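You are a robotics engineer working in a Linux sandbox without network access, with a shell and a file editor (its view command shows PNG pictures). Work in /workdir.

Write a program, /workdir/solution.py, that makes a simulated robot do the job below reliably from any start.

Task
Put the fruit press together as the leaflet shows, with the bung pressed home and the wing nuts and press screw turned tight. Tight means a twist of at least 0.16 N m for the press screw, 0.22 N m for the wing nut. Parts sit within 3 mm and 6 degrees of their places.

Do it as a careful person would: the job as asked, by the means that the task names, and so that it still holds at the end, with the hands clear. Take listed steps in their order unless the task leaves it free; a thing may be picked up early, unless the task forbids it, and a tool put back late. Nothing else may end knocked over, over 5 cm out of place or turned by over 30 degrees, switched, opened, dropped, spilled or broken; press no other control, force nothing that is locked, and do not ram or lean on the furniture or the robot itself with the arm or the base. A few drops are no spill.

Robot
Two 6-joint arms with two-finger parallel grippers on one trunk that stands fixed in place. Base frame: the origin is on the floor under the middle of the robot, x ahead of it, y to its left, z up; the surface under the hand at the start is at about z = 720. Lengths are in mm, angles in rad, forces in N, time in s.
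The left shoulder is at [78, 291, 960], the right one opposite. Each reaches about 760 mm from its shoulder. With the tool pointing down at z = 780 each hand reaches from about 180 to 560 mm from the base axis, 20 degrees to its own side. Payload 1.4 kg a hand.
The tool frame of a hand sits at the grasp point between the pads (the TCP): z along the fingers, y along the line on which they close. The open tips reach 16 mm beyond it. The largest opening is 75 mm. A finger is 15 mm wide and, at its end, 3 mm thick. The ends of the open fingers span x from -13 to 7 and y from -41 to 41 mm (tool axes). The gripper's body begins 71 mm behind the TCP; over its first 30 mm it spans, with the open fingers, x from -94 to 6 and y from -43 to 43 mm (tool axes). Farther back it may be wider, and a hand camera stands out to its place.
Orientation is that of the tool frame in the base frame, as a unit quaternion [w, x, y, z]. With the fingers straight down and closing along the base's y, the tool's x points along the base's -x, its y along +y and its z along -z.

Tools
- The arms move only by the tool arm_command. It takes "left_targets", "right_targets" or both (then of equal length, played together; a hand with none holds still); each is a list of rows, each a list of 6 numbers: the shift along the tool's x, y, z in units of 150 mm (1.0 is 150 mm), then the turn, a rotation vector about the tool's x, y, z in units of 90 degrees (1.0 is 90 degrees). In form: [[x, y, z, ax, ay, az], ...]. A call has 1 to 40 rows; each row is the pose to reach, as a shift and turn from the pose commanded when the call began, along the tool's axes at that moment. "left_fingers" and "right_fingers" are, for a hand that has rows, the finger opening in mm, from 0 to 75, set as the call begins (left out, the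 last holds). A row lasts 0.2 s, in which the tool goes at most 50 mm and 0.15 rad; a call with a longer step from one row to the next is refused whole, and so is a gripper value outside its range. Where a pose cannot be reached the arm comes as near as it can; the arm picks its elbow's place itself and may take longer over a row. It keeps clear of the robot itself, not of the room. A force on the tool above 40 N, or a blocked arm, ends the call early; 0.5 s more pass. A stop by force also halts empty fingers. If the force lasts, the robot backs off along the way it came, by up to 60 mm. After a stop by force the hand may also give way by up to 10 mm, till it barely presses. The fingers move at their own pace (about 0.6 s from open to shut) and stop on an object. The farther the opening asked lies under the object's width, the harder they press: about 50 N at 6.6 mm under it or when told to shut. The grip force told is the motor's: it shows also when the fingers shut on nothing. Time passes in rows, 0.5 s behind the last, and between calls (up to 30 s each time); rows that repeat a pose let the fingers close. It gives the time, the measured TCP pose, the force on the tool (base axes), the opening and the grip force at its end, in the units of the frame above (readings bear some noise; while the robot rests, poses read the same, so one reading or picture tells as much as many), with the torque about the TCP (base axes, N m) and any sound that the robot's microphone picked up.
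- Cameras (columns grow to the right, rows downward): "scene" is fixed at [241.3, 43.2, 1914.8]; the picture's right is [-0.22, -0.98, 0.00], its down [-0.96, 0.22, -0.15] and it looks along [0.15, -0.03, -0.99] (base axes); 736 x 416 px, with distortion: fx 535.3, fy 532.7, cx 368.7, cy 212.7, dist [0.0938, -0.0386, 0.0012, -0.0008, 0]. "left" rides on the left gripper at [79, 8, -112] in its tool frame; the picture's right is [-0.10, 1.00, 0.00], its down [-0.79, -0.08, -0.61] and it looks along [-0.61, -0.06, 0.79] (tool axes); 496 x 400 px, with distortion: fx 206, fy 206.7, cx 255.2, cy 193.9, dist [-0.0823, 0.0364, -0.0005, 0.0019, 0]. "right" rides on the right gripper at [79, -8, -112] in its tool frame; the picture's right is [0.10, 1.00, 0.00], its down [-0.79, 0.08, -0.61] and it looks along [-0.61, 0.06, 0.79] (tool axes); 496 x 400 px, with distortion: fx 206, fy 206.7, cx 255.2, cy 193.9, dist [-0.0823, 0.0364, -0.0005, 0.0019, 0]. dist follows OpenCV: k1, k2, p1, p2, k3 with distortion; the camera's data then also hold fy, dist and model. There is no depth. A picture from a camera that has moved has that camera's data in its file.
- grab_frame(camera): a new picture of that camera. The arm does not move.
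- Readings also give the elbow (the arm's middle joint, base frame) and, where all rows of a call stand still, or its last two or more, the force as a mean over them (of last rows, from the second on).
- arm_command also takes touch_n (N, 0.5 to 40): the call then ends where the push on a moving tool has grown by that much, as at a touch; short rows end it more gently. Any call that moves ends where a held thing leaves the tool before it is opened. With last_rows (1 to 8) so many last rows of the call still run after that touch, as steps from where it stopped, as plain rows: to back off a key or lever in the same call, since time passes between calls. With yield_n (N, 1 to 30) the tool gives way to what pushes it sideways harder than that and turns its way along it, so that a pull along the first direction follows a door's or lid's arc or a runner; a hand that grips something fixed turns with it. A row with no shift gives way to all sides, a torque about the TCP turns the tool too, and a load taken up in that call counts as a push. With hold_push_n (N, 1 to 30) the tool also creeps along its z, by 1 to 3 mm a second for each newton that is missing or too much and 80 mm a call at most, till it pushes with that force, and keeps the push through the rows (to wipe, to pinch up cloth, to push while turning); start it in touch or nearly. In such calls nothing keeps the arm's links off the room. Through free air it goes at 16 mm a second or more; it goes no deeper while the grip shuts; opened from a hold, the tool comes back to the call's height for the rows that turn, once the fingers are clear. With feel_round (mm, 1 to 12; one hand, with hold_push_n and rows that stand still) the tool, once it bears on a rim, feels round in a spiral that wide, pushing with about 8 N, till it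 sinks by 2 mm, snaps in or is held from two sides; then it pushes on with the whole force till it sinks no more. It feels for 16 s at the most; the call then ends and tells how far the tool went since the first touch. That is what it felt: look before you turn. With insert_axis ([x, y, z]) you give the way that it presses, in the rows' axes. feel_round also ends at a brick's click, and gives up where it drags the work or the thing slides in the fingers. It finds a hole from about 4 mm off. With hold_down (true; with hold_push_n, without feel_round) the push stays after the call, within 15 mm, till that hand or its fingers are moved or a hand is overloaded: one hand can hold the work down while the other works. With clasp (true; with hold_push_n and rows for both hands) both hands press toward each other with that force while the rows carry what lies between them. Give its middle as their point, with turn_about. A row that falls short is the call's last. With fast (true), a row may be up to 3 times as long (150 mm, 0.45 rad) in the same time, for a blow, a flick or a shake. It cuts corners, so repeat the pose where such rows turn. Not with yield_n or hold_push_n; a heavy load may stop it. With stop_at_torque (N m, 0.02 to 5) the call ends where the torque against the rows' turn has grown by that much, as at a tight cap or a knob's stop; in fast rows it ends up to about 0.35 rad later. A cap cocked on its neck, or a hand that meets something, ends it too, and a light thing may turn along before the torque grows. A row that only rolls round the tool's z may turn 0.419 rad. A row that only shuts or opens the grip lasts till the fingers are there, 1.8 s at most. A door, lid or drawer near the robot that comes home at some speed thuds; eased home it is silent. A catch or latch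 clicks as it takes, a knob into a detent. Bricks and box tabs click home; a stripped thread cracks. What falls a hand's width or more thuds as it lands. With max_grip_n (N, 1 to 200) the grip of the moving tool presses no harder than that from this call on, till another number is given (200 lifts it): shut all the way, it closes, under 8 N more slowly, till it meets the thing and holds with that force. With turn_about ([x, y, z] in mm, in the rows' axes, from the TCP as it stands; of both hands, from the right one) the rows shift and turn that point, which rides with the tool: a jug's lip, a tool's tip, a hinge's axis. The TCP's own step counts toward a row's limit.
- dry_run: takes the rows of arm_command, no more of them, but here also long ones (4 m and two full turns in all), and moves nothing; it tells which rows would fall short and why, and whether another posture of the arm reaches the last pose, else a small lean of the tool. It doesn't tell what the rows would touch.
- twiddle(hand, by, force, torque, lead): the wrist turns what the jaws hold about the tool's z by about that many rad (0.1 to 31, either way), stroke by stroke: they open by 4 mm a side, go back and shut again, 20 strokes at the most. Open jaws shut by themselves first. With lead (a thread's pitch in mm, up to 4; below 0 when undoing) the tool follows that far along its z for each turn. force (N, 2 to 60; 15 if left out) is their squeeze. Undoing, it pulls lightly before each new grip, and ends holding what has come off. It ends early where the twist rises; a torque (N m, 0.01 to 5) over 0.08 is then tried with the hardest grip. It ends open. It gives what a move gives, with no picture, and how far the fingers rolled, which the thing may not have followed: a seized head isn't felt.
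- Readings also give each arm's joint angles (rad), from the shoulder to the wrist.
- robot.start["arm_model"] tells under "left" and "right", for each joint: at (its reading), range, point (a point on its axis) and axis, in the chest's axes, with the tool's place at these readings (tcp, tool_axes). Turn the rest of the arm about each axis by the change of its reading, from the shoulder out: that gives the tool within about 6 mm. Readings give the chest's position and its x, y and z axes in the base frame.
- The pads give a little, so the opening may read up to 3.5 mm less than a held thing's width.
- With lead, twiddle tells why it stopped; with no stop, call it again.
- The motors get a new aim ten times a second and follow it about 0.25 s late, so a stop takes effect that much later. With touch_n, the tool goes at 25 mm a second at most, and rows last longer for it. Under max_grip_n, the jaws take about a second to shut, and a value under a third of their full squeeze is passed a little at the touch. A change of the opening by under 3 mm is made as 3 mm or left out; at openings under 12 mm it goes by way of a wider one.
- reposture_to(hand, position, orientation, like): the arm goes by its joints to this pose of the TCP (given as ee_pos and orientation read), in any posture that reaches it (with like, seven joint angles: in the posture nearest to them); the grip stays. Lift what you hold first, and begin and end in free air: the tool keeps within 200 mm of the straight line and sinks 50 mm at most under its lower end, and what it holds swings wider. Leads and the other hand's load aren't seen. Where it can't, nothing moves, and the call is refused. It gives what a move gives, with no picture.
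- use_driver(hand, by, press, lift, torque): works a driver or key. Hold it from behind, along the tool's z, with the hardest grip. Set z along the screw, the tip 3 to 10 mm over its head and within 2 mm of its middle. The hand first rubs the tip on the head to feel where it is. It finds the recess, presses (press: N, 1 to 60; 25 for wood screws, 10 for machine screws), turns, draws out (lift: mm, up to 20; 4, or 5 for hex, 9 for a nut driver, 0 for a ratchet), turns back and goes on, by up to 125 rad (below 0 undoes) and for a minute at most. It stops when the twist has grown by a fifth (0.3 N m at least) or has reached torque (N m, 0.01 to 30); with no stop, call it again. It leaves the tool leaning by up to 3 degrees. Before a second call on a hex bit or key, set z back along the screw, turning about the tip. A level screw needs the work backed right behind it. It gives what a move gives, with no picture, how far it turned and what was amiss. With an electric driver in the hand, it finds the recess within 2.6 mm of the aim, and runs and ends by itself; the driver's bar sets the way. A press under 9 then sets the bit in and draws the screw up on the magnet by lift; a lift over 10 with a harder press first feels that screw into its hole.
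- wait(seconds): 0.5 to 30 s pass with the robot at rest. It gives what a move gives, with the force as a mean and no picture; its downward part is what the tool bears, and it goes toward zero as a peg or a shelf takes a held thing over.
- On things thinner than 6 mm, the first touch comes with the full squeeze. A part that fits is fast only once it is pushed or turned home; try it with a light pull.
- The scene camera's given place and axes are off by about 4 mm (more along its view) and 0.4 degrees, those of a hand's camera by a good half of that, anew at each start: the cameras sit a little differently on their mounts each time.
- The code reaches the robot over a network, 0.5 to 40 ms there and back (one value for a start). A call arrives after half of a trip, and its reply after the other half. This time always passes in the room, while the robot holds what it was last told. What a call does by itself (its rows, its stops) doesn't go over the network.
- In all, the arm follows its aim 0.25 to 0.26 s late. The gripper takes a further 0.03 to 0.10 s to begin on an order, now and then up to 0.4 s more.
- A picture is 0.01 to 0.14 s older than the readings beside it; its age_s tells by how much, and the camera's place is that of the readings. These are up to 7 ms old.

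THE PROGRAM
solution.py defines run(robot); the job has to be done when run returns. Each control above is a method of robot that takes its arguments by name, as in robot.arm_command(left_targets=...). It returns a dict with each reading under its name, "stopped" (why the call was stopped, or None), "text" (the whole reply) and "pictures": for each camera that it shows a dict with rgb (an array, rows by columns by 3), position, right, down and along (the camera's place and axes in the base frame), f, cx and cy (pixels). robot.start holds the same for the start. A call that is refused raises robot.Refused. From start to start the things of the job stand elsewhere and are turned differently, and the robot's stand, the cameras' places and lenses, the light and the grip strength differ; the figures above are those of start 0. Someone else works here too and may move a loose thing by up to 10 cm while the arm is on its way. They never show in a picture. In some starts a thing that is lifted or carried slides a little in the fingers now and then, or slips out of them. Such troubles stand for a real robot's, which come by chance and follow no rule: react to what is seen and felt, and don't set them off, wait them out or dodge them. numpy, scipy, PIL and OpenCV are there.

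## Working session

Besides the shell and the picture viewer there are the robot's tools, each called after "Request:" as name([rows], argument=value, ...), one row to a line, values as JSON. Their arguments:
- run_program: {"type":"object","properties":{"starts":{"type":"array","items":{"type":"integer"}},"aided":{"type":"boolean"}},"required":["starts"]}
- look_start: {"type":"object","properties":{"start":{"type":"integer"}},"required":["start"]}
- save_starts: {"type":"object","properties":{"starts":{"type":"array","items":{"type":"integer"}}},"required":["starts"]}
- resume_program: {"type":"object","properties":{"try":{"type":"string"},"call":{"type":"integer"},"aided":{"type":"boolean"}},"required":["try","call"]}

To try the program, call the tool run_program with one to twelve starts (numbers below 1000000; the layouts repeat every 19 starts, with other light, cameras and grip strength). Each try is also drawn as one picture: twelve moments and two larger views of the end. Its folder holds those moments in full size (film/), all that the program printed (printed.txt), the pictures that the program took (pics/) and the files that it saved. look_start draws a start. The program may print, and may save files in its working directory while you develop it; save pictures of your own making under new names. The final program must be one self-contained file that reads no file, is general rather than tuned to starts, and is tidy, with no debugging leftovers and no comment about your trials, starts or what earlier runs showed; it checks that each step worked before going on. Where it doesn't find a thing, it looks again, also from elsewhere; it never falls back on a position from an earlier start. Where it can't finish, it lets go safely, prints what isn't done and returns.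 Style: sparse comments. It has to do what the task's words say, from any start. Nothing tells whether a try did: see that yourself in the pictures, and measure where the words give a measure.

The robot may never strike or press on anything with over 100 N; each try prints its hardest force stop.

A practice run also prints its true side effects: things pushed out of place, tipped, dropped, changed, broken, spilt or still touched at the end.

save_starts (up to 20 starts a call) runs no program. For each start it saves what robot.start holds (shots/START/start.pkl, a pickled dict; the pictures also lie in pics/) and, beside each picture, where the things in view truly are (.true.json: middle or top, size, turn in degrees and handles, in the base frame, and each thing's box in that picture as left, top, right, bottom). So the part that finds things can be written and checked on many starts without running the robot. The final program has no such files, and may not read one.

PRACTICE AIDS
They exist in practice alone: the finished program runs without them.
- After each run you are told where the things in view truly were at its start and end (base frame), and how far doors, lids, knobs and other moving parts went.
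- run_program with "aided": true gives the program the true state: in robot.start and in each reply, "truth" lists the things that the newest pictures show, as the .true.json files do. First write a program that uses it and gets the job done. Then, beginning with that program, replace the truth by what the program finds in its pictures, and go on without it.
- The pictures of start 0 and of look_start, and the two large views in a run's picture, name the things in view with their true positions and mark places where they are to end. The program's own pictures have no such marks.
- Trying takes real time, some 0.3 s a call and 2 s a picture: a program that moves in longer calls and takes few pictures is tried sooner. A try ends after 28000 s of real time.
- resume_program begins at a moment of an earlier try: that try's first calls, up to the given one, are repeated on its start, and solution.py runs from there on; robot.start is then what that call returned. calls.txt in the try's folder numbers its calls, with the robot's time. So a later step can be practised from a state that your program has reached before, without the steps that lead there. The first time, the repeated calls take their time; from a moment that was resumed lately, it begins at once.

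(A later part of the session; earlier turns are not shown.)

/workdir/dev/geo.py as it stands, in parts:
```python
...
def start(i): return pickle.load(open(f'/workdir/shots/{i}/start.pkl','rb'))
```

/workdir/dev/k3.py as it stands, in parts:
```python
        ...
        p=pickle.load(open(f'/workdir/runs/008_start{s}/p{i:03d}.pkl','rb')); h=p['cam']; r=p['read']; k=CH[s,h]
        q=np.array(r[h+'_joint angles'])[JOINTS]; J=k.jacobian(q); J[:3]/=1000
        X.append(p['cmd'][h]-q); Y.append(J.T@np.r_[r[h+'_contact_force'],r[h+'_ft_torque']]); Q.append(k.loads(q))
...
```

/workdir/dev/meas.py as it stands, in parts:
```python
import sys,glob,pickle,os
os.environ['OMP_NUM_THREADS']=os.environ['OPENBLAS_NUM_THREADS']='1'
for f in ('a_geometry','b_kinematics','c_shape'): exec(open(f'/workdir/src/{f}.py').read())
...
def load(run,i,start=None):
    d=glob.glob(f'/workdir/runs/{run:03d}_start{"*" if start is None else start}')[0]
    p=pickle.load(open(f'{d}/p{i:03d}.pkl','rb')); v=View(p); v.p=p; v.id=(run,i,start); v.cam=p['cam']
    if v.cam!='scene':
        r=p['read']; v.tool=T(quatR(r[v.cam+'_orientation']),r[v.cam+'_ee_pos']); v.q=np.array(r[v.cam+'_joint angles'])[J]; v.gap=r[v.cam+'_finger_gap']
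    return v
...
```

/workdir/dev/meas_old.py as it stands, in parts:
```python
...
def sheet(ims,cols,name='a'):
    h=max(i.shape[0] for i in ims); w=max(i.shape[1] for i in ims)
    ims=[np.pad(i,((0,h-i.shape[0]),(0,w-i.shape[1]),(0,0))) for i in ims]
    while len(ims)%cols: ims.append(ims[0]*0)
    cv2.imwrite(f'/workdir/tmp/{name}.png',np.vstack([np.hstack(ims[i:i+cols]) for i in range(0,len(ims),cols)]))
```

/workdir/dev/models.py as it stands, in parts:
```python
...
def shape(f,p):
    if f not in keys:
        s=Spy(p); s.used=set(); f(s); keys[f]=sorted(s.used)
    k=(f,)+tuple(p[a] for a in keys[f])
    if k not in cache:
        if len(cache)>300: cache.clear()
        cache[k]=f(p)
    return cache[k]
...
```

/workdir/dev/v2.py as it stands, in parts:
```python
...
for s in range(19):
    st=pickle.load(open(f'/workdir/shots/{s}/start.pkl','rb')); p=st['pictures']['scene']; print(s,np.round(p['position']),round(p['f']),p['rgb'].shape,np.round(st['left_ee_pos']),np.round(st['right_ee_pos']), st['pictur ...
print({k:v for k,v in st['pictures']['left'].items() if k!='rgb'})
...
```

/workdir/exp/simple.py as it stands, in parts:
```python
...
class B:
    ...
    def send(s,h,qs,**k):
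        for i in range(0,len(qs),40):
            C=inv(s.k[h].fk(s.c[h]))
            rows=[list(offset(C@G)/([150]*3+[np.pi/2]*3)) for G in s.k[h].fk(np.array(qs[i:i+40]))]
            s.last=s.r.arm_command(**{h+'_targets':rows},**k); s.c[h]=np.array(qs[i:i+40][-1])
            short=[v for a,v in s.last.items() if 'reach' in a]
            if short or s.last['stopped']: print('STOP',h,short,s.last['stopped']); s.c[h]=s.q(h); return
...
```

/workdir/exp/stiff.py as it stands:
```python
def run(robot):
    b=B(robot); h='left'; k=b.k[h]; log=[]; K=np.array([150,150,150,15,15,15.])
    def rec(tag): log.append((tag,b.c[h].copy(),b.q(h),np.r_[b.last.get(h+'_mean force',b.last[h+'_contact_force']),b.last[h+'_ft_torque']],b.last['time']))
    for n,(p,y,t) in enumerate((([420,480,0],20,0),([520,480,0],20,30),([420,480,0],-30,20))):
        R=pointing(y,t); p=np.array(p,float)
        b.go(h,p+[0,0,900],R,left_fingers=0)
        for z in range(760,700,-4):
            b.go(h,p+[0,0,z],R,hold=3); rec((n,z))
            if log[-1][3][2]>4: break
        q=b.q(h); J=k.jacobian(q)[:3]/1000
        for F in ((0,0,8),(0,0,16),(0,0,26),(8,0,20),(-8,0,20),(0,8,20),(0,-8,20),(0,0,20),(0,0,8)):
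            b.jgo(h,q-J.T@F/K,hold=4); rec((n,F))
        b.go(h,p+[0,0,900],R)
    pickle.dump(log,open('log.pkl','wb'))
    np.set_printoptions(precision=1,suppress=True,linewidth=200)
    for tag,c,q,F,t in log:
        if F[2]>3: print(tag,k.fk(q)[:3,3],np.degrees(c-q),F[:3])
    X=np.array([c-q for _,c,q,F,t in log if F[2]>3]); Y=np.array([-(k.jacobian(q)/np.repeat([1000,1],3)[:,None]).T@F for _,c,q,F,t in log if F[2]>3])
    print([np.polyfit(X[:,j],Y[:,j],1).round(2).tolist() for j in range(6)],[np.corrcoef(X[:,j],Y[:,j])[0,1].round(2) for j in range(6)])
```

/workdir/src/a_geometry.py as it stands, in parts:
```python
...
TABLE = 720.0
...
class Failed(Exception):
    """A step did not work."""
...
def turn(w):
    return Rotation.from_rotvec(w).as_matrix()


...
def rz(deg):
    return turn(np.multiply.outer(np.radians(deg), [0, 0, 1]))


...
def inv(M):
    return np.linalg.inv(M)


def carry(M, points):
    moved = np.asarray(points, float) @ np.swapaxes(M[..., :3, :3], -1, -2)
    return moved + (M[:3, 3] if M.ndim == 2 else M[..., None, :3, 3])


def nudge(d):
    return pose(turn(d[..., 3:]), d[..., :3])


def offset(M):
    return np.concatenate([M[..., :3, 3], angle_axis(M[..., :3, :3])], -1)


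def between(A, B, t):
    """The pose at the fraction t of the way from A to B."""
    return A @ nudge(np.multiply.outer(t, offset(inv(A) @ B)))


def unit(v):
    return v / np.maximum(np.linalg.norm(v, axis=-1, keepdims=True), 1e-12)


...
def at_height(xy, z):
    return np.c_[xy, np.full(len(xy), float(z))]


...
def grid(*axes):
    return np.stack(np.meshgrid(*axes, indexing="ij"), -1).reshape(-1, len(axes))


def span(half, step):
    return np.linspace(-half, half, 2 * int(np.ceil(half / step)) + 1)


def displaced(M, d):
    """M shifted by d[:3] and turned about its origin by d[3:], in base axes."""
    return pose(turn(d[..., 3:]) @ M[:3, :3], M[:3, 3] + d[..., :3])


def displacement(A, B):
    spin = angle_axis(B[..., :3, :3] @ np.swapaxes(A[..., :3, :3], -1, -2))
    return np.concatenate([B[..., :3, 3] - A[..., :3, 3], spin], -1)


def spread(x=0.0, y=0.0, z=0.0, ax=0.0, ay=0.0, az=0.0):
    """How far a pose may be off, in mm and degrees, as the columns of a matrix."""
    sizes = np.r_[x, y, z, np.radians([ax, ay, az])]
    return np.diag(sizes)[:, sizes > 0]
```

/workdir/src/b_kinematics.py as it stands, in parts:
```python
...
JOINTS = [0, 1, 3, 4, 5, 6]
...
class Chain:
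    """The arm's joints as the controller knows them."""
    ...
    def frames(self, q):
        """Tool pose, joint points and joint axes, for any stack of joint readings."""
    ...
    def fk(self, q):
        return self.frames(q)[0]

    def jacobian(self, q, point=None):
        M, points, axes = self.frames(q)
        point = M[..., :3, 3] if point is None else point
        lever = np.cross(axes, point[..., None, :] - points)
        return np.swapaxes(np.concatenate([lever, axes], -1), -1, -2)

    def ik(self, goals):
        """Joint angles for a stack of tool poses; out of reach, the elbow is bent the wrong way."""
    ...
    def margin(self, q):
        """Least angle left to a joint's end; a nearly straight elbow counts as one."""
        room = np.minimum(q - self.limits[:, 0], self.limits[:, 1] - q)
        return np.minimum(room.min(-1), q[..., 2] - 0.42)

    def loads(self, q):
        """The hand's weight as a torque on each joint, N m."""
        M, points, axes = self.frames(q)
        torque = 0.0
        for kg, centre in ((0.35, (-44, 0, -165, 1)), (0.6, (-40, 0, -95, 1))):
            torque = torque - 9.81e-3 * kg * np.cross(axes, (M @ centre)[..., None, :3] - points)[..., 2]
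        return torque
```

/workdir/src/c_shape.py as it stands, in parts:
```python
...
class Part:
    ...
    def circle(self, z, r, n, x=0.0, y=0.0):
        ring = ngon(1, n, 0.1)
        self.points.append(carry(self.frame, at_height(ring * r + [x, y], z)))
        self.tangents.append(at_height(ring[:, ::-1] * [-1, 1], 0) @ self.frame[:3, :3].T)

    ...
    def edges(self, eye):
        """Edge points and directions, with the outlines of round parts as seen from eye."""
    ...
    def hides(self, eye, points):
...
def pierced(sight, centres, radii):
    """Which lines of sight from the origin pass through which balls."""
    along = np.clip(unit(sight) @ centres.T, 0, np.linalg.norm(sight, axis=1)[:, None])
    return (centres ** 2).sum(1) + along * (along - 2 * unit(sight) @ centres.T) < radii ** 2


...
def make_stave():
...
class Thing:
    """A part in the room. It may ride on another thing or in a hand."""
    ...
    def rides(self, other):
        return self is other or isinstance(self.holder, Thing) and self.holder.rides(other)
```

```bash
cd /workdir && cat > src/d_arm.py <<'EOF'


# ---------------------------------------------------------------- the arms

STIFFNESS = np.array([80.0, 80.0, 80.0, 9.5, 9.5, 9.5])
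FRICTION = np.radians([0.37, 1.17, 0.92, 0.87, 0.67, 0.67])
TRAIL = np.radians([0.2, 0.07, 0.03, 0.04, 0.1, 0.06])
PLAY = np.radians([0, 0, 0, 0.8, 0.12, 0.2])
FLEX = np.radians([0, 0, 0, 0.45, 0, 0])


def finger_balls():
    """x, y, z and radius, with y from the pad."""
    balls = []
    for z in (14.5, 11, 7, 3, -2, -8, -15, -24, -35, -47):
        r = np.interp(-z, [-16, 0, 20, 40, 55], [2.6, 5, 12, 20, 26]) / 2
        far = np.interp(-z, [-16, 0, 18, 35, 48], [-5, -15, -35, -60, -94])
        n = min(int((8 - far) / (2 * r)) + 1, 5)
        balls += [(x, r, z, r) for x in np.linspace(far + r, 8 - r, n)]
    return np.array(balls)


FINGER = np.r_[finger_balls(), [(x, 17, -68, 15) for x in (-80, -55, -30, -5)]]
PALM = np.array([(x, y, -74, 15) for x in (-80, -55, -30, -5) for y in (-32, -11, 11, 32)]
                + [(-44, 0, z, 33) for z in (-105, -130, -155)])


def camera_pose(picture):
    axes = np.array([picture["right"], picture["down"], picture["along"]]).T
    return pose(Rotation.from_matrix(axes).as_matrix(), picture["position"])


class Mount:
    """The fixed camera's error of place, learnt from what it sees."""

    jitter = spread(0.05, 0.05, 0.05, 0.003, 0.003, 0.003)

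    def __init__(self, picture):
        self.side = "scene"
        self.given = camera_pose(picture)
        self.errors = np.zeros(6)
        self.doubt = np.diag(np.r_[4, 4, 6, np.radians([0.3] * 3)] ** 2)

    def camera(self, q, errors):
        return displaced(self.given, errors)


class Arm:
    """An arm with soft joints. Its errors of stand, joints and camera are learnt from its pictures."""

    jitter = spread(0.6, 0.6, 0.5, 0.1, 0.1, 0.1)

    def __init__(self, robot, side):
        self.robot, self.side = robot, side
        self.sign = 1 if side == "left" else -1
        self.chain = Chain(robot.start, side)
        self.errors = np.zeros(19)
        self.doubt = np.diag(np.r_[6, 6, 6, np.radians([0.65, 0.65, 0.35, 0.15, 0.25, 1.9, 1.5, 2.5]),
                                   2, 2, 2, np.radians([0.15, 0.15, 0.15, 0.15, 0.4])] ** 2)
        self.way, self.slack, self.sag = np.zeros(6), np.zeros(6), np.zeros(6)
        self.friction = FRICTION.copy()
        self.note(robot.start)
        self.aim = self.motors.copy()
        self.lens = inv(self.chain.fk(self.motors)) @ camera_pose(robot.start["pictures"][side])
        x, y, z = self.lens[:3, 3]
        self.stalk = np.array([(s * x, y, z - 9, 8) for s in (0, 0.2, 0.4, 0.6, 0.8)] + [(x + 8, y, z - 9, 17)])
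        self.correction = np.eye(4)
        self.cargo = None
        self.aligned = False

    def note(self, reply):
        self.motors = np.array(reply[self.side + "_joint angles"])[JOINTS]
        self.gap = reply[self.side + "_finger_gap"]
        self.force = np.array(reply.get(self.side + "_mean force", reply[self.side + "_contact_force"]))
        self.torque = np.array(reply[self.side + "_ft_torque"])

    @property
    def q(self):
        return self.motors - TRAIL * self.slack

    @property
    def pose(self):
        return self.tool(self.q)

    def stand(self, errors):
        centre = pose(p=self.chain.shoulder)
        return centre @ nudge(errors[:6]) @ inv(centre)

    def bend(self, q, errors):
        load = self.chain.loads(q)
        wrist = np.arange(6) == 3
        return (np.r_[0, errors[6:11]] + (FLEX + wrist * errors[17]) * load
                + (PLAY + wrist * errors[18]) * np.tanh(load / 0.05))

    def camera(self, q, errors):
        return self.stand(errors) @ self.chain.fk(q + self.bend(q, errors)) @ self.lens @ nudge(errors[11:17])

    def tool(self, q):
        return self.correction @ self.stand(self.errors) @ self.chain.fk(q + self.bend(q, self.errors))

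    def solve(self, goals, exact=True):
        links = self.chain.ik(inv(self.correction @ self.stand(self.errors)) @ goals)
        q = links - np.r_[0, self.errors[6:11]]
        for _ in range(2 * exact):
            q = links - self.bend(q, self.errors)
        return q

    def hand_balls(self, gap):
        """Balls that fill the hand, in the tool frame, for one or more openings."""
        half = np.asarray(gap, float)[..., None, None] / 2
        finger = FINGER + half * [0, 1, 0, 0]
        fixed = np.broadcast_to(np.r_[PALM, self.stalk], finger.shape[:-2] + (len(PALM) + len(self.stalk), 4))
        return np.concatenate([finger, finger * [1, -1, 1, 1], fixed], -2)

    def link_balls(self, q):
        points = carry(self.stand(self.errors), self.chain.frames(q)[1])
        shoulder, elbow, wrist, yaw, roll = (points[..., j, :] for j in range(1, 6))
        centres = [a + t * (b - a) for a, b in ((shoulder, elbow), (elbow, wrist)) for t in (0.2, 0.4, 0.6, 0.8, 1)]
        centres = np.stack(centres + [(wrist + yaw) / 2, yaw, roll], -2)
        return np.concatenate([centres, np.full(centres.shape[:-1] + (1,), 42.0)], -1)

    def balls(self, q, gap):
        hand = self.hand_balls(gap)
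        centres = carry(self.tool(q), hand[..., :3])
        radii = np.broadcast_to(hand[..., 3:], centres.shape[:-1] + (1,))
        return np.concatenate([np.concatenate([centres, radii], -1), self.link_balls(q)], -2)

    def send(self, aims, fingers=None, **options):
        """Plays joint aims as rows. False if the call ended early."""
        poses = [self.chain.fk(self.aim)]
        for goal in self.chain.fk(np.array(aims)):
            step = offset(inv(poses[-1]) @ goal)
            n = int(max(np.linalg.norm(step[:3]) / 48, np.linalg.norm(step[3:]) / 0.145)) + 1
            poses += list(between(poses[-1], goal, np.arange(1, n + 1) / n))
        if fingers is not None:
            options[self.side + "_fingers"] = float(np.clip(fingers, 0, 75))
        for i in range(0, len(poses) - 1, 40):
            rows = offset(inv(poses[i]) @ np.array(poses[i + 1:i + 41])) / np.repeat([150, np.pi / 2], 3)
            reply = self.robot.arm_command(**{self.side + "_targets": rows.tolist()}, **options)
            self.note(reply)
            if reply["stopped"] or any("reach" in key for key in reply):
                self.aim, self.way = self.motors.copy(), np.zeros(6)
                return False
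        self.aim = np.array(aims[-1])
        return True

    def follow(self, path, push=None, free=True, rest=1, **options):
        """Goes through joint poses, one a row, leading the joints by their friction and by the push."""
        path = np.array(list(path) + [path[-1]] * rest)
        before, aims = self.motors, []
        for q, last in zip(path, [self.q, *path]):
            self.way = np.clip(self.way + (q - last) / 0.001, -1, 1)
            aims.append(q + self.sag + self.way * (self.friction + TRAIL))
        if push is not None:
            levers = self.chain.jacobian(path) * np.repeat([1e-3, 1], 3)[:, None]
            aims = aims + (np.asarray(push)[..., None] * levers).sum(-2) / STIFFNESS
        recent = np.r_[[self.q], path][-rest - 6:]
        travelled = np.abs(recent[-1] - recent[0]) > 0.015
        done = self.send(aims, **options)
        self.slack = np.where(travelled, self.way, np.clip(self.slack + (self.motors - before) / TRAIL, -1, 1))
        if done and free:
            short = np.clip(path[-1] - self.q, -0.03, 0.03) * (np.abs(self.way) > 0.99)
            self.sag += np.where(travelled, 0.35, 0.6) * short
            self.friction += 0.06 * travelled * self.way * short
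        return done

    def sweep(self, corners, pace=40.0, **options):
        """Goes through corners in joint space, easing in and out."""
        corners = np.array([self.q, *corners])
        fine = np.vstack([np.linspace(a, b, 12, endpoint=False) for a, b in zip(corners, corners[1:])] + [corners[-1:]])
        poses = self.chain.fk(fine)
        steps = offset(inv(poses[:-1]) @ poses[1:])
        rows = np.maximum(np.linalg.norm(steps[:, :3], axis=1), 300 * np.linalg.norm(steps[:, 3:], axis=1)) / pace
        length = np.r_[0, np.cumsum(rows + 1e-9)]
        n = int(length[-1] + 2.5)
        speed = np.minimum(1, np.minimum((np.arange(n) + 1) / 2, (n - np.arange(n)) / 3.5))
        marks = np.cumsum(speed) / speed.sum() * length[-1]
        return self.follow(np.transpose([np.interp(marks, length, joint) for joint in fine.T]), **options)

    def line(self, goal, pace=12.0, **options):
        path = self.solve(between(self.pose, goal, np.linspace(0.25, 1, 4)))
        if self.chain.margin(path).min() < -0.1:
            raise Failed("the way is out of reach")
        return self.sweep(path, pace, **options)

    def miss(self, goal, point=(0, 0, 0)):
        return carry(goal, point) - carry(self.pose, point)

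    def settle(self, goal, within=0.8, point=(0, 0, 0), tries=4):
        """Creeps on till the point of the tool is where the goal has it."""
        for _ in range(tries):
            error = np.r_[self.miss(goal, point), displacement(self.pose, goal)[3:]] * np.repeat([1, 80], 3)
            if np.linalg.norm(error[:2]) < within and np.abs(error[2:]).max() < 2 * within:
                return
            J = self.chain.jacobian(self.q, carry(self.pose, point)) * np.repeat([1, 80], 3)[:, None]
            options = []
            for used in itertools.product((False, True), repeat=6):
                step = np.zeros(6)
                step[list(used)] = np.linalg.lstsq(J[:, list(used)], error, rcond=None)[0]
                left = ((error - J @ step) ** 2 @ [1, 1, 0.25, 1, 1, 1]
                        + (0.002 * J[:, list(used)]).T ** 2 @ [1, 1, 0.25, 1, 1, 1] @ np.ones(sum(used)))
                options.append((left, step))
            step = min(options, key=lambda option: option[0])[1]
            if not step.any():
                return
            self.way[step == 0] *= 0.5
            self.follow([self.q + step], rest=2)

    def fingers(self, opening, force=200):
        self.send([self.aim], opening, max_grip_n=force)
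EOF
cat > src/e_vision.py <<'EOF'


# ---------------------------------------------------------------- pictures

# Brightness, red to green and green to blue, as logarithms against the table: middle and spread.
COLOURS = {
    "steel": ((0.55, -0.145, -0.15), (0.5, 0.06, 0.06)),
    "brown": ((-0.7, 0.22, 0.2), (0.4, 0.09, 0.14)),
    "wood": ((-0.1, 0.17, 0.34), (0.5, 0.08, 0.11)),
    "red": ((-0.4, 0.8, 0.0), (0.9, 0.35, 0.2)),
    "black": ((-0.7, -0.11, -0.12), (0.45, 0.07, 0.07)),
    "brass": ((0.2, 0.06, 0.55), (0.9, 0.09, 0.22)),
    "cream": ((0.85, -0.12, -0.02), (0.35, 0.06, 0.07)),
}
WORK_AREA = (240.0, 770.0, -470.0, 620.0)


class View:
    def __init__(self, picture, mount, q, balls):
        self.mount, self.q, self.balls = mount, q, balls
        self.pose = mount.camera(q, mount.errors)
        self.focal = np.array([picture["f"], picture.get("fy", picture["f"])])
        self.centre = np.array([picture["cx"], picture["cy"]], float)
        self.dist = np.array(picture.get("dist", np.zeros(5)), float)
        self.rgb = cv2.GaussianBlur(picture["rgb"].astype(np.float32), (0, 0), 0.6)
        self.root = np.sqrt(self.rgb + 10)
        self.size = np.array(self.rgb.shape[1::-1])
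        self.maps = {}

    @property
    def eye(self):
        return self.pose[:3, 3]

    def project(self, points):
        local = (points - self.eye) @ self.pose[:3, :3]
        depth = np.maximum(local[..., 2], 1e-3)
        x, y = (np.clip(local[..., i] / depth, -2, 2) for i in (0, 1))
        k1, k2, p1, p2, k3 = self.dist
        r = x * x + y * y
        g = np.maximum(1 + r * (k1 + r * (k2 + r * k3)), 0.7) + 2 * (p1 * y + p2 * x)
        return np.stack([x * g + p2 * r, y * g + p1 * r], -1) * self.focal + self.centre

    def inside(self, uv):
        return ((uv > 3) & (uv < self.size - 4)).all(-1)

    def open_to(self, points):
        """Which points are in the picture and not behind an arm."""
        clear = self.inside(self.project(points))
        balls = carry(self.pose, self.balls[:, :3]) - self.eye
        clear[clear] = ~pierced(points[clear] - self.eye, balls, self.balls[:, 3]).any(1)
        return clear

    def sample(self, image, uv, method=cv2.INTER_LINEAR):
        uv = uv.astype(np.float32)
        return np.concatenate([cv2.remap(image, uv[i:i + 30000], None, method) for i in range(0, len(uv), 30000)])

    def pixel_size(self, point):
        return max((point - self.eye) @ self.pose[:3, 2], 20) / self.focal[0]

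    def colour(self, name):
        """How much each pixel looks like the colour, 0 to 1."""
        if "tone" not in self.maps:
            logs = np.log(self.rgb + 8)
            table = at_height(grid(np.arange(290, 660, 15), np.arange(-400, 500, 15)), TABLE)
            table = table[self.open_to(table)]
            logs -= np.median(self.sample(logs, self.project(table)[None])[0] if len(table) > 30 else logs, 0 if len(table) > 30 else (0, 1))
            self.maps["tone"] = logs @ np.float32([[1 / 3, 1, 0], [1 / 3, -1, 1], [1 / 3, 0, -1]])
        if name not in self.maps:
            middle, width = np.float32(COLOURS[name])
            self.maps[name] = np.exp(-0.25 * (((self.maps["tone"] - middle) / width) ** 2).sum(2) ** 1.5)
        return self.maps[name]

    def grain(self, blur):
        """The direction of the edge at each pixel, as a vector at twice its angle."""
        if blur not in self.maps:
            gx, gy = (cv2.Sobel(self.root, -1, i, 1 - i) / 8 for i in (1, 0))
            tensor = np.dstack([(gx * gx - gy * gy).sum(2), 2 * (gx * gy).sum(2), (gx * gx + gy * gy).sum(2)])
            tensor /= tensor[..., 2:] + 0.12
            self.maps[blur] = cv2.GaussianBlur(tensor[..., :2], (0, 0), blur)
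        return self.maps[blur]

    def normals(self, points, tangents):
        along = unit(self.project(points + 0.5 * tangents) - self.project(points))
        return along[..., ::-1] * [-1, 1]

    def support(self, points, normals, blur):
        """Summed agreement of the picture with each set of edge points."""
        grain = self.sample(self.grain(blur), self.project(points).reshape(-1, points.shape[-2], 2))
        nx, ny = np.moveaxis(normals, -1, 0)
        grain = grain.reshape(points.shape[:-1] + (2,))
        return (grain[..., 0] * (nx * nx - ny * ny) + grain[..., 1] * 2 * nx * ny).sum(-1)

    def match(self, uv, normals, reach):
        """How far along its normal the nearest clear edge lies from each point, and how clear it is."""
        steps = np.arange(-reach - 1.5, reach + 1.51, 0.5)
        lines = uv[:, None] + normals[:, None] * steps[:, None]
        along = normals[:, None, ::-1] * [1, -1]
        profile = sum(self.sample(self.root, lines + k * along, cv2.INTER_CUBIC) for k in (-1, 0, 1)) / 3
        slope = np.linalg.norm(profile[:, 2:] - profile[:, :-2], axis=2)
        peak = (slope[:, 1:-1] >= slope[:, 2:]) & (slope[:, 1:-1] > slope[:, :-2])
        merit = peak * np.minimum(slope[:, 1:-1], 1.5) * np.exp(-(steps[2:-2] / reach) ** 2)
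        i, j = np.arange(len(uv)), merit.argmax(1) + 1
        a, b, c = slope[i, j - 1], slope[i, j], slope[i, j + 1]
        fine = np.clip(0.25 * (a - c) / np.minimum(a - 2 * b + c, -1e-6), -0.5, 0.5)
        return steps[j + 1] + fine, peak.any(1) * np.clip((b - 0.15) / 0.5, 0, 1)


class Room:
    """What stands where, and the fitting of that to pictures."""

    def __init__(self, arms):
        self.arms, self.things = arms, []

    def add(self, part, local=None, holder=None):
        self.things.append(Thing(part, local, holder))
        return self.things[-1]

    def known(self):
        return [thing for thing in self.things if thing.found]

    def placed(self, thing, view):
        """The thing's pose; what a hand holds keeps its place before that hand's camera."""
        return thing.pose

    def covered(self, view, points, things=None):
        things = self.known() if things is None else things
        hidden = ~view.open_to(points)
        if things:
            poses = np.array([thing.pose for thing in things])
            middles = carry(poses, [[thing.part.middle] for thing in things])[:, 0]
            near = pierced(points - view.eye, middles - view.eye, np.array([thing.part.size for thing in things]))
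            for thing, M, rays in zip(things, inv(poses), near.T):
                rays = rays & ~hidden
                if rays.any():
                    hidden[rays] = thing.part.hides(carry(M, view.eye), carry(M, points[rays]))
        return hidden

    def outline(self, view, things):
        """The edge points of things that the view shows, their directions and whose they are."""
        points, tangents, owners = [np.zeros((0, 3))], [np.zeros((0, 3))], [np.zeros(0, int)]
        for k, thing in enumerate(things):
            M = thing.pose
            p, t = thing.part.edges(carry(inv(M), view.eye))
            points.append(carry(M, p))
            tangents.append(t @ M[:3, :3].T)
            owners.append(np.full(len(p), k))
        points, tangents, owners = np.vstack(points), np.vstack(tangents), np.concatenate(owners)
        shown = ~self.covered(view, points) & (np.abs((unit(points - view.eye) * tangents).sum(1)) < 0.985)
        return points[shown], tangents[shown], owners[shown]

    def family(self, thing):
        return [other for other in self.known() if other.rides(thing)]

    def agreement(self, views, thing):
        """How well the views bear the thing out, 0 to 1, and how many edge points they show of it."""
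        hits, count = 0.0, 0
        for view in views:
            points, tangents, _ = self.outline(view, [thing])
            if len(points):
                normals = view.normals(points, tangents)
                gap, weight = view.match(view.project(points), normals, 1.5)
                grain = view.sample(view.grain(0.5), view.project(points)[None])[0]
                lined_up = (grain * np.c_[normals[:, 0] ** 2 - normals[:, 1] ** 2, 2 * normals.prod(1)]).sum(1)
                hits += ((weight > 0.05) * (lined_up > 0.5 * np.linalg.norm(grain, axis=1)) * np.exp(-(gap / 0.9) ** 4)).sum()
                count += len(points)
        return hits / (count + 3), count

    def tint(self, views, thing):
        """How much of the thing shows its colour."""
        values, others = [], [other for other in self.known() if other is not thing]
        spots = np.vstack([0.6 * v + 0.4 * v.mean(0) for v in thing.part.solids])
        spots = carry(thing.pose, spots[::len(spots) // 90 + 1])
        for view in views:
            shown = spots[~self.covered(view, spots, others)]
            if len(shown):
                values += list(view.sample(view.colour(thing.part.colour), view.project(shown)[None])[0])
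        return np.sum(values) / (len(values) + 1)

    def adjust(self, views, movers, marks=(), reaches=(3, 2, 1.5), learn=False):
        """Fits the movers (thing: spread) to the views. With marks, things that stay, it fits the cameras too."""
        things = [t for t in self.known() if t in marks or any(t.rides(mover) for mover in movers)]
        cameras = learn or bool(marks)
        mounts = list(dict.fromkeys(view.mount for view in views)) if cameras else []
        bases = {**movers, **{m: np.linalg.cholesky(m.doubt) for m in mounts},
                 **{view: view.mount.jitter for view in views if cameras}}
        ends = np.cumsum([basis.shape[1] for basis in bases.values()])
        slot = {key: slice(end - basis.shape[1], end) for (key, basis), end in zip(bases.items(), ends)}
        x, first = np.zeros(ends[-1]), {thing: thing.pose for thing in movers}
        links = {view: np.zeros((6, len(x))) for view in views}
        given = {view: view.mount.camera(view.q, view.mount.errors) for view in views}
        for view in views if cameras else []:
            probes = [view.mount.camera(view.q, view.mount.errors + 0.01 * d) for d in bases[view.mount].T]
            links[view][:, slot[view.mount]] = 100 * displacement(given[view], np.array(probes)).T
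            links[view][:, slot[view]] = bases[view]
        if cameras:
            stack = np.vstack([links[view] / np.repeat([1, 0.003], 3)[:, None] for view in views])
            moved = np.concatenate([displacement(given[view], view.pose) / np.repeat([1, 0.003], 3) for view in views])
            x = np.linalg.solve(stack.T @ stack + 1e-3 * np.eye(len(x)), stack.T @ moved)

        def apply():
            for thing, basis in movers.items():
                thing.put(displaced(first[thing], basis @ x[slot[thing]]), thing.holder)
            for view in views if cameras else []:
                errors = view.mount.errors + bases[view.mount] @ x[slot[view.mount]]
                view.pose = displaced(view.mount.camera(view.q, errors), bases[view] @ x[slot[view]])

        information = np.eye(len(x))
        for reach in reaches:
            found = {}
            for view in views:
                points, tangents, owners = self.outline(view, things)
                if len(points):
                    uv, normals = view.project(points), view.normals(points, tangents)
                    gap, weight = view.match(uv, normals, reach)
                    local = inv(np.array([t.pose for t in things]))[owners] @ np.c_[points, np.ones(len(uv))][..., None]
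                    found[view] = local, owners, uv + normals * gap[:, None], normals, weight
            for _ in range(2):
                information, pull = np.eye(len(x)), -x
                poses = np.array([thing.pose for thing in things])
                for view, (local, owners, target, normals, weight) in found.items():
                    points = (poses[owners] @ local)[:, :3, 0]
                    uv = view.project(points)
                    gap = ((target - uv) * normals).sum(1)
                    rate = np.stack([((view.project(points + d) - uv) * normals).sum(1) for d in 0.1 * np.eye(3)], 1) * 10
                    J = -np.c_[rate, np.cross(points - view.eye, rate)] @ links[view]
                    for thing, basis in movers.items():
                        own = np.array([t.rides(thing) for t in things])[owners]
                        J[own, slot[thing]] = np.c_[rate, np.cross(points - thing.pose[:3, 3], rate)][own] @ basis
                    w = weight / (1 + (gap / (0.3 * reach)) ** 2) ** 2 / 0.6 ** 2
                    information = information + J.T @ (J * w[:, None])
                    pull = pull + J.T @ (w * gap)
                x = x + np.linalg.solve(information, pull)
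                apply()
        doubt = np.linalg.inv(information)
        for mount in mounts if learn else []:
            mount.errors = mount.errors + bases[mount] @ x[slot[mount]]
            mount.doubt = bases[mount] @ doubt[slot[mount], slot[mount]] @ bases[mount].T

    def swivel(self, view, things, limit):
        """Turns the view's camera, by up to limit degrees, to where it best shows the things."""
        for half, step, blur in ((limit, 0.9, 2.5), (1.0, 0.33, 1.0)):
            points, tangents, _ = self.outline(view, things)
            if len(points) < 30:
                return
            thin = len(points) // 160 + 1
            points, tangents = points[::thin], tangents[::thin]
            spins = turn(np.radians(grid(span(half, step), span(half, step), span(half, 2 * step))) @ view.pose[:3, :3].T)
            scores = view.support((points - view.eye) @ spins + view.eye, view.normals(points, tangents), blur)
            view.pose = pose(spins[scores.argmax()] @ view.pose[:3, :3], view.eye)

    def best_views(self, views, point, n):
        """The views that show the place most closely."""
        probes = point + np.r_[np.eye(3), -np.eye(3)[:2]] * 12
        merits = [(~self.covered(view, probes)).mean() ** 2 / view.pixel_size(point) for view in views]
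        return [views[i] for i in np.argsort(merits)[::-1][:n] if merits[i] > 0]

    def hints(self, views, thing, area, level):
        """Places in the area where the colours suggest the thing, best first, each with a way to lie."""
        x0, x1, y0, y1 = area
        step = 1.5 if thing.part.size < 30 else 3.0
        xs, ys = np.arange(x0, x1, step), np.arange(y0, y1, step)
        places, hints = grid(xs, ys), []
        for rest, period, face in thing.part.rests:
            points = at_height(places, level + face)
            coarse = points.reshape(len(xs), len(ys), 3)[2::4, 2::4]
            total, weights = 0.0, 1e-6
            for view in views:
                shown = view.open_to(coarse.reshape(-1, 3)).reshape(coarse.shape[:2]).astype(np.float32)
                weight = cv2.resize(shown, (len(ys), len(xs))) / view.pixel_size(points.mean(0))
                colour = view.sample(view.colour(thing.part.colour), view.project(points).reshape(len(xs), len(ys), 2))
                total, weights = total + weight * colour, weights + weight
            plan, best = np.float32(total / weights), np.zeros((len(xs), len(ys)), np.float32)
            half = int(thing.part.size / step) + 8
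            for yaw in np.arange(0, period or 1, 15):
                mask = np.zeros((2 * half + 1,) * 2, np.uint8)
                for solid in thing.part.solids:
                    corners = carry(pose(rz(yaw)) @ rest, solid)[:, 1::-1] / step + half
                    cv2.fillConvexPoly(mask, cv2.convexHull(np.int32(corners.round())), 1)
                ring = cv2.dilate(mask, np.ones((11, 11))) - cv2.dilate(mask, np.ones((3, 3)))
                best = np.maximum(best, cv2.filter2D(plan, -1, np.float32(mask / mask.sum() - 0.8 * ring / ring.sum())))
            peaks = np.flatnonzero((best == cv2.dilate(best, np.ones((13, 13)))) & (best > 0.06))
            hints += [(best.flat[i], places[i], rest, period) for i in peaks]
        return [hint[1:] for hint in sorted(hints, key=lambda hint: -hint[0])]

    def try_at(self, views, thing, place, rest, period, level, half):
        """Tries all turns and small shifts of the thing about a place, and leaves it at the best."""
        pixel = min(view.pixel_size(np.r_[place, level]) for view in views)
        step = max(1.5 * pixel, half / 5)
        shifts = at_height(grid(span(half, step), span(half, step)), 0)
        turns = span(15, min(15, np.degrees(1.5 * step / thing.part.size))) if period else np.zeros(1)
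        best = (-np.inf,)
        for yaw in np.arange(0, period or 1, 30):
            thing.put(pose(rz(yaw), (*place, level)) @ rest)
            centre, scores, count = np.r_[place, level], 0.0, 15
            for view in views:
                points, tangents, _ = self.outline(view, self.family(thing))
                if len(points):
                    thin = len(points) // 120 + 1
                    spun = (points[::thin] - centre) @ np.swapaxes(rz(turns), 1, 2) + centre
                    normals = view.normals(spun, tangents[::thin] @ np.swapaxes(rz(turns), 1, 2))
                    scores = scores + view.support(spun[:, None] + shifts[:, None], normals[:, None], 1.0)
                    count += spun.shape[1]
            if count > 15 and scores.max() / count > best[0]:
                i, j = np.unravel_index(scores.argmax(), scores.shape)
                best = scores.max() / count, pose(rz(yaw + turns[i]), centre + shifts[j]) @ rest
        if len(best) > 1:
            thing.put(best[1])

    def search(self, views, thing, area=WORK_AREA, level=TABLE, tries=5):
        """Looks for the thing on the table; if it isn't found, it keeps no place."""
        best = (0.0, None)
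        thing.local = thing.holder = None
        taken = [other for other in self.known() if other.holder is None]
        hints = [hint for hint in self.hints(views, thing, area, level)
                 if self.room_at(np.r_[hint[0], level + 5], taken) > 0]
        for place, rest, period in hints[:tries]:
            thing.local = None
            near = self.best_views(views, np.r_[place, level + 15], 3)
            if near:
                self.try_at(near, thing, place, rest, period, level, 6 + thing.part.size / 8)
                self.adjust(near, {thing: spread(4, 4, 0.5, az=8)})
                fit, count = self.agreement(near, thing)
                tint = self.tint(near, thing)
                self.trace = getattr(self, "trace", []) + [(thing.part.name, thing.pose[:2, 3], round(fit, 2), count, round(tint, 2))]
                merit = fit * min(1.0, tint / 0.3) * min(1.0, count / 40)
                if merit > best[0]:
                    best = merit, thing.pose
                if merit > 0.7:
                    break
        thing.local = best[1] if best[0] > 0.45 else None
        return thing.found

    def room_at(self, point, things):
        return self.clearance(np.r_[point, 0.0][None], things, floor=False)

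    def clearance(self, balls, things, cap=40.0, floor=True):
        """The least distance of each set of balls from the things and the table."""
        flat = balls.reshape(-1, 4)
        gaps = np.minimum(flat[:, 2] - flat[:, 3] - TABLE, cap) if floor else np.full(len(flat), cap)
        for thing in things:
            reach = thing.part.size + cap + flat[:, 3]
            near = np.flatnonzero(((flat[:, :3] - thing.middle) ** 2).sum(1) < reach ** 2)
            for frame, (hx, hy, hz, corner, wall) in thing.part.bulk if len(near) else []:
                x, y, z = (np.abs(carry(inv(thing.pose @ frame), flat[near, :3])) - [hx - corner, hy - corner, hz]).T
                side = np.hypot(np.maximum(x, 0), np.maximum(y, 0)) + np.minimum(np.maximum(x, y), 0) - corner
                side = np.maximum(side, -side - wall)
                gap = np.hypot(np.maximum(side, 0), np.maximum(z, 0)) + np.minimum(np.maximum(side, z), 0)
                gaps[near] = np.minimum(gaps[near], gap - flat[near, 3])
        return gaps.reshape(balls.shape[:-1]).min(-1)
EOF
cat > dev/lib.py <<'EOF'
import sys,glob,pickle,os,time
os.environ['OMP_NUM_THREADS']=os.environ['OPENBLAS_NUM_THREADS']='1'
for f in sorted(glob.glob('/workdir/src/*.py')): exec(compile(open(f).read(),f,'exec'))
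np.set_printoptions(precision=2,suppress=True,linewidth=170)
def sheet(ims,cols,name='a'):
    h=max(i.shape[0] for i in ims); w=max(i.shape[1] for i in ims)
    ims=[np.pad(i,((0,h-i.shape[0]),(0,w-i.shape[1]),(0,0))) for i in ims]
    while len(ims)%cols: ims.append(ims[0]*0)
    cv2.imwrite(f'/workdir/tmp/{name}.png',np.vstack([np.hstack(ims[i:i+cols]) for i in range(0,len(ims),cols)]))
def overlay(room,v,sc=2,at=None,half=40,text='',things=None,balls=False):
    im=cv2.resize(v.rgb[:,:,::-1].clip(0,255).astype(np.uint8),None,fx=sc,fy=sc,interpolation=cv2.INTER_CUBIC)
    P=room.outline(v,room.known() if things is None else things)[0]
    for p in (v.project(P)+.5)*sc-.5: cv2.circle(im,tuple(np.round(p*8).astype(int)),6 if sc<3 else 8,(0,255,0),-1,cv2.LINE_AA,3)
    if balls:
        for b in v.balls:
            if b[2]>20: cv2.circle(im,tuple(((v.project(carry(v.pose,b[:3]))+.5)*sc).astype(int)),int(b[3]/b[2]*v.focal[0]*sc),(255,200,0),1)
    if at is not None: im=cv2.getRectSubPix(im,(2*half*sc,2*half*sc),tuple((v.project(np.array(at,float))+.5)*sc))
    if v.mount.side!='scene': im=im[::-1,::-1]
    im=np.ascontiguousarray(im); cv2.putText(im,str(text),(3,18),0,.6,(0,255,255),1); return im
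EOF
cat > dev/t1.py <<'EOF'
from lib import *
import json
class R: pass
def setup(st):
    r=R(); r.start=st; arms=[Arm(r,h) for h in('left','right')]; room=Room(arms); T={}
    for f in (make_base,make_rack,make_cage,make_beam,make_ram,make_strainer,make_block,make_screw,make_bung,make_nut,make_nut): t=room.add(f()); T.setdefault(t.part.name,t)
    sp=make_stave()
    for p in POCKETS: room.add(sp,p,T['rack'])
    return arms,room,T,Mount(st['pictures']['scene'])
def view(p,m,arms,q=None):
    B=np.vstack([a.balls(a.q,a.gap) for a in arms]); cam=m.camera(q,m.errors) if m.side=='scene' else m.tool(m.q)@m.lens@nudge(m.errors[11:17])
    B[:,:3]=carry(inv(cam),B[:,:3]); B[:,3]+=8 if m.side=='scene' else 1.5; B=B[np.linalg.norm(B[:,:3],axis=1)>B[:,3]+25]
    return View(p,m,q,B)
if __name__=='__main__':
  ims=[]
  for s in map(int,sys.argv[1:]):
    st=pickle.load(open(f'/workdir/shots/{s}/start.pkl','rb')); arms,room,T,sc=setup(st); v=view(st['pictures']['scene'],sc,arms); t0=time.time(); out=[]
    for t in room.things[:11]:
        if t.part.name=='press screw': continue
        room.trace=[]; room.search([v],t); out.append(t.part.name.split()[-1]+('+' if t.found else '-')+' '.join(f'{a[2]:.2f}/{a[3]}/{a[4]:.2f}' for a in sorted(room.trace,key=lambda a:-a[2]*min(1,a[4]/.3))[:2]))
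    print(s,round(time.time()-t0,1),' | '.join(out)); ims.append(overlay(room,v,1,text=s))
  sheet(ims,3)
EOF
cd dev; python3 t1.py 0 1 2 5 7 10 13 16 17
```

```text
0 3.0 base+0.60/170/0.40 0.23/287/0.05 | rack+0.78/91/0.80 | cage+0.60/221/0.89 0.21/234/0.22 | beam-0.44/132/0.87 0.41/132/0.87 | ram-0.29/84/0.04 0.12/100/0.04 | disc+0.89/95/0.69 | block+0.65/59/0.39 0.23/59/0.22 | bung-0.18/80/0.52 0.17/66/0.95 | nut+0.79/86/0.74 | nut+0.71/84/0.59 0.28/86/0.55
1 2.6 base+0.62/299/0.62 0.25/269/0.07 | rack+0.85/90/0.55 | cage+0.58/323/0.88 0.14/255/0.38 | beam+0.83/148/0.19 0.42/118/0.86 | ram+0.68/106/0.83 | disc+0.87/83/0.93 | block+0.67/59/0.45 0.27/59/0.14 | bung+0.48/65/0.56 0.27/72/0.50 | nut+0.76/81/0.66 | nut+0.73/80/0.72
2 2.9 base+0.55/135/0.40 0.27/293/0.25 | rack+0.78/56/0.59 | cage+0.61/309/0.88 0.19/308/0.23 | beam-0.27/128/0.46 0.24/95/0.51 | ram+0.69/40/0.80 0.25/60/0.08 | disc+0.82/95/0.91 | block+0.64/59/0.46 0.33/59/0.13 | bung-0.23/63/0.70 0.22/66/0.74 | nut+0.74/86/0.48 | nut-0.32/68/0.29 0.32/63/0.11
5 3.0 base+0.62/300/0.50 0.20/282/0.19 | rack+0.89/89/0.71 | cage+0.54/309/0.70 0.28/310/0.62 | beam+0.90/148/0.20 0.35/148/0.78 | ram+0.83/102/0.83 | disc+0.91/95/0.92 | block-0.35/59/0.19 0.23/59/0.13 | bung+0.46/65/0.83 0.39/63/0.51 | nut+0.70/84/0.67 0.51/79/0.57 | nut+0.51/79/0.57 0.42/87/0.42
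7 3.1 base-0.23/223/0.46 0.21/278/0.61 | rack+0.81/23/0.37 0.29/79/0.19 | cage-0.38/281/0.66 0.28/305/0.55 | beam-0.26/145/0.58 0.30/120/0.25 | ram+0.73/102/0.48 | disc+0.81/95/0.83 | block-0.34/37/0.31 0.26/59/0.05 | bung-0.44/53/0.50 0.34/65/0.54 | nut-0.51/31/0.34 0.39/47/0.43 | nut-0.51/31/0.34 0.39/47/0.43
10 3.0 base+0.49/163/0.33 0.18/229/0.14 | rack-0.30/8/0.17 0.77/13/0.00 | cage+0.69/322/0.68 0.32/318/0.58 | beam+0.88/146/0.16 0.41/108/0.62 | ram+0.70/93/0.68 | disc+0.92/95/0.87 | block-0.29/48/0.23 0.25/24/0.18 | bung+0.54/56/0.71 0.39/50/0.79 | nut+0.60/49/0.34 0.28/69/0.22 | nut+0.60/45/0.29 0.28/69/0.22
13 2.8 base+0.51/271/0.54 0.23/303/0.43 | rack+0.78/83/0.76 | cage+0.55/303/0.85 0.15/153/0.33 | beam-0.29/99/0.34 0.24/107/0.29 | ram+0.65/96/0.83 | disc+0.82/90/0.85 | block+0.70/59/0.46 | bung-0.41/66/0.72 0.39/63/0.72 | nut+0.70/89/0.42 0.47/82/0.45 | nut+0.47/82/0.45 0.31/86/0.29
16 2.6 base+0.49/224/0.36 0.25/302/0.20 | rack+0.86/86/0.76 | cage+0.48/307/0.81 0.16/156/0.30 | beam-0.36/104/0.85 0.28/108/0.62 | ram+0.86/53/0.81 | disc+0.76/95/0.69 | block-0.38/41/0.28 0.37/59/0.17 | bung-0.44/76/0.67 0.30/64/0.64 | nut+0.68/84/0.41 0.27/89/0.22 | nut-0.62/14/0.09 0.32/11/0.10
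17 3.0 base+0.59/290/0.43 0.21/298/0.15 | rack-0.38/89/0.41 0.21/81/0.25 | cage+0.57/318/0.69 0.33/326/0.58 | beam-0.37/147/0.51 0.33/80/0.34 | ram+0.76/101/0.82 | disc+0.81/96/0.90 | block+0.46/42/0.35 0.37/59/0.34 | bung-0.35/64/0.60 0.35/64/0.68 | nut+0.55/78/0.35 0.33/85/0.25 | nut-0.25/83/0.34 0.24/83/0.33
```

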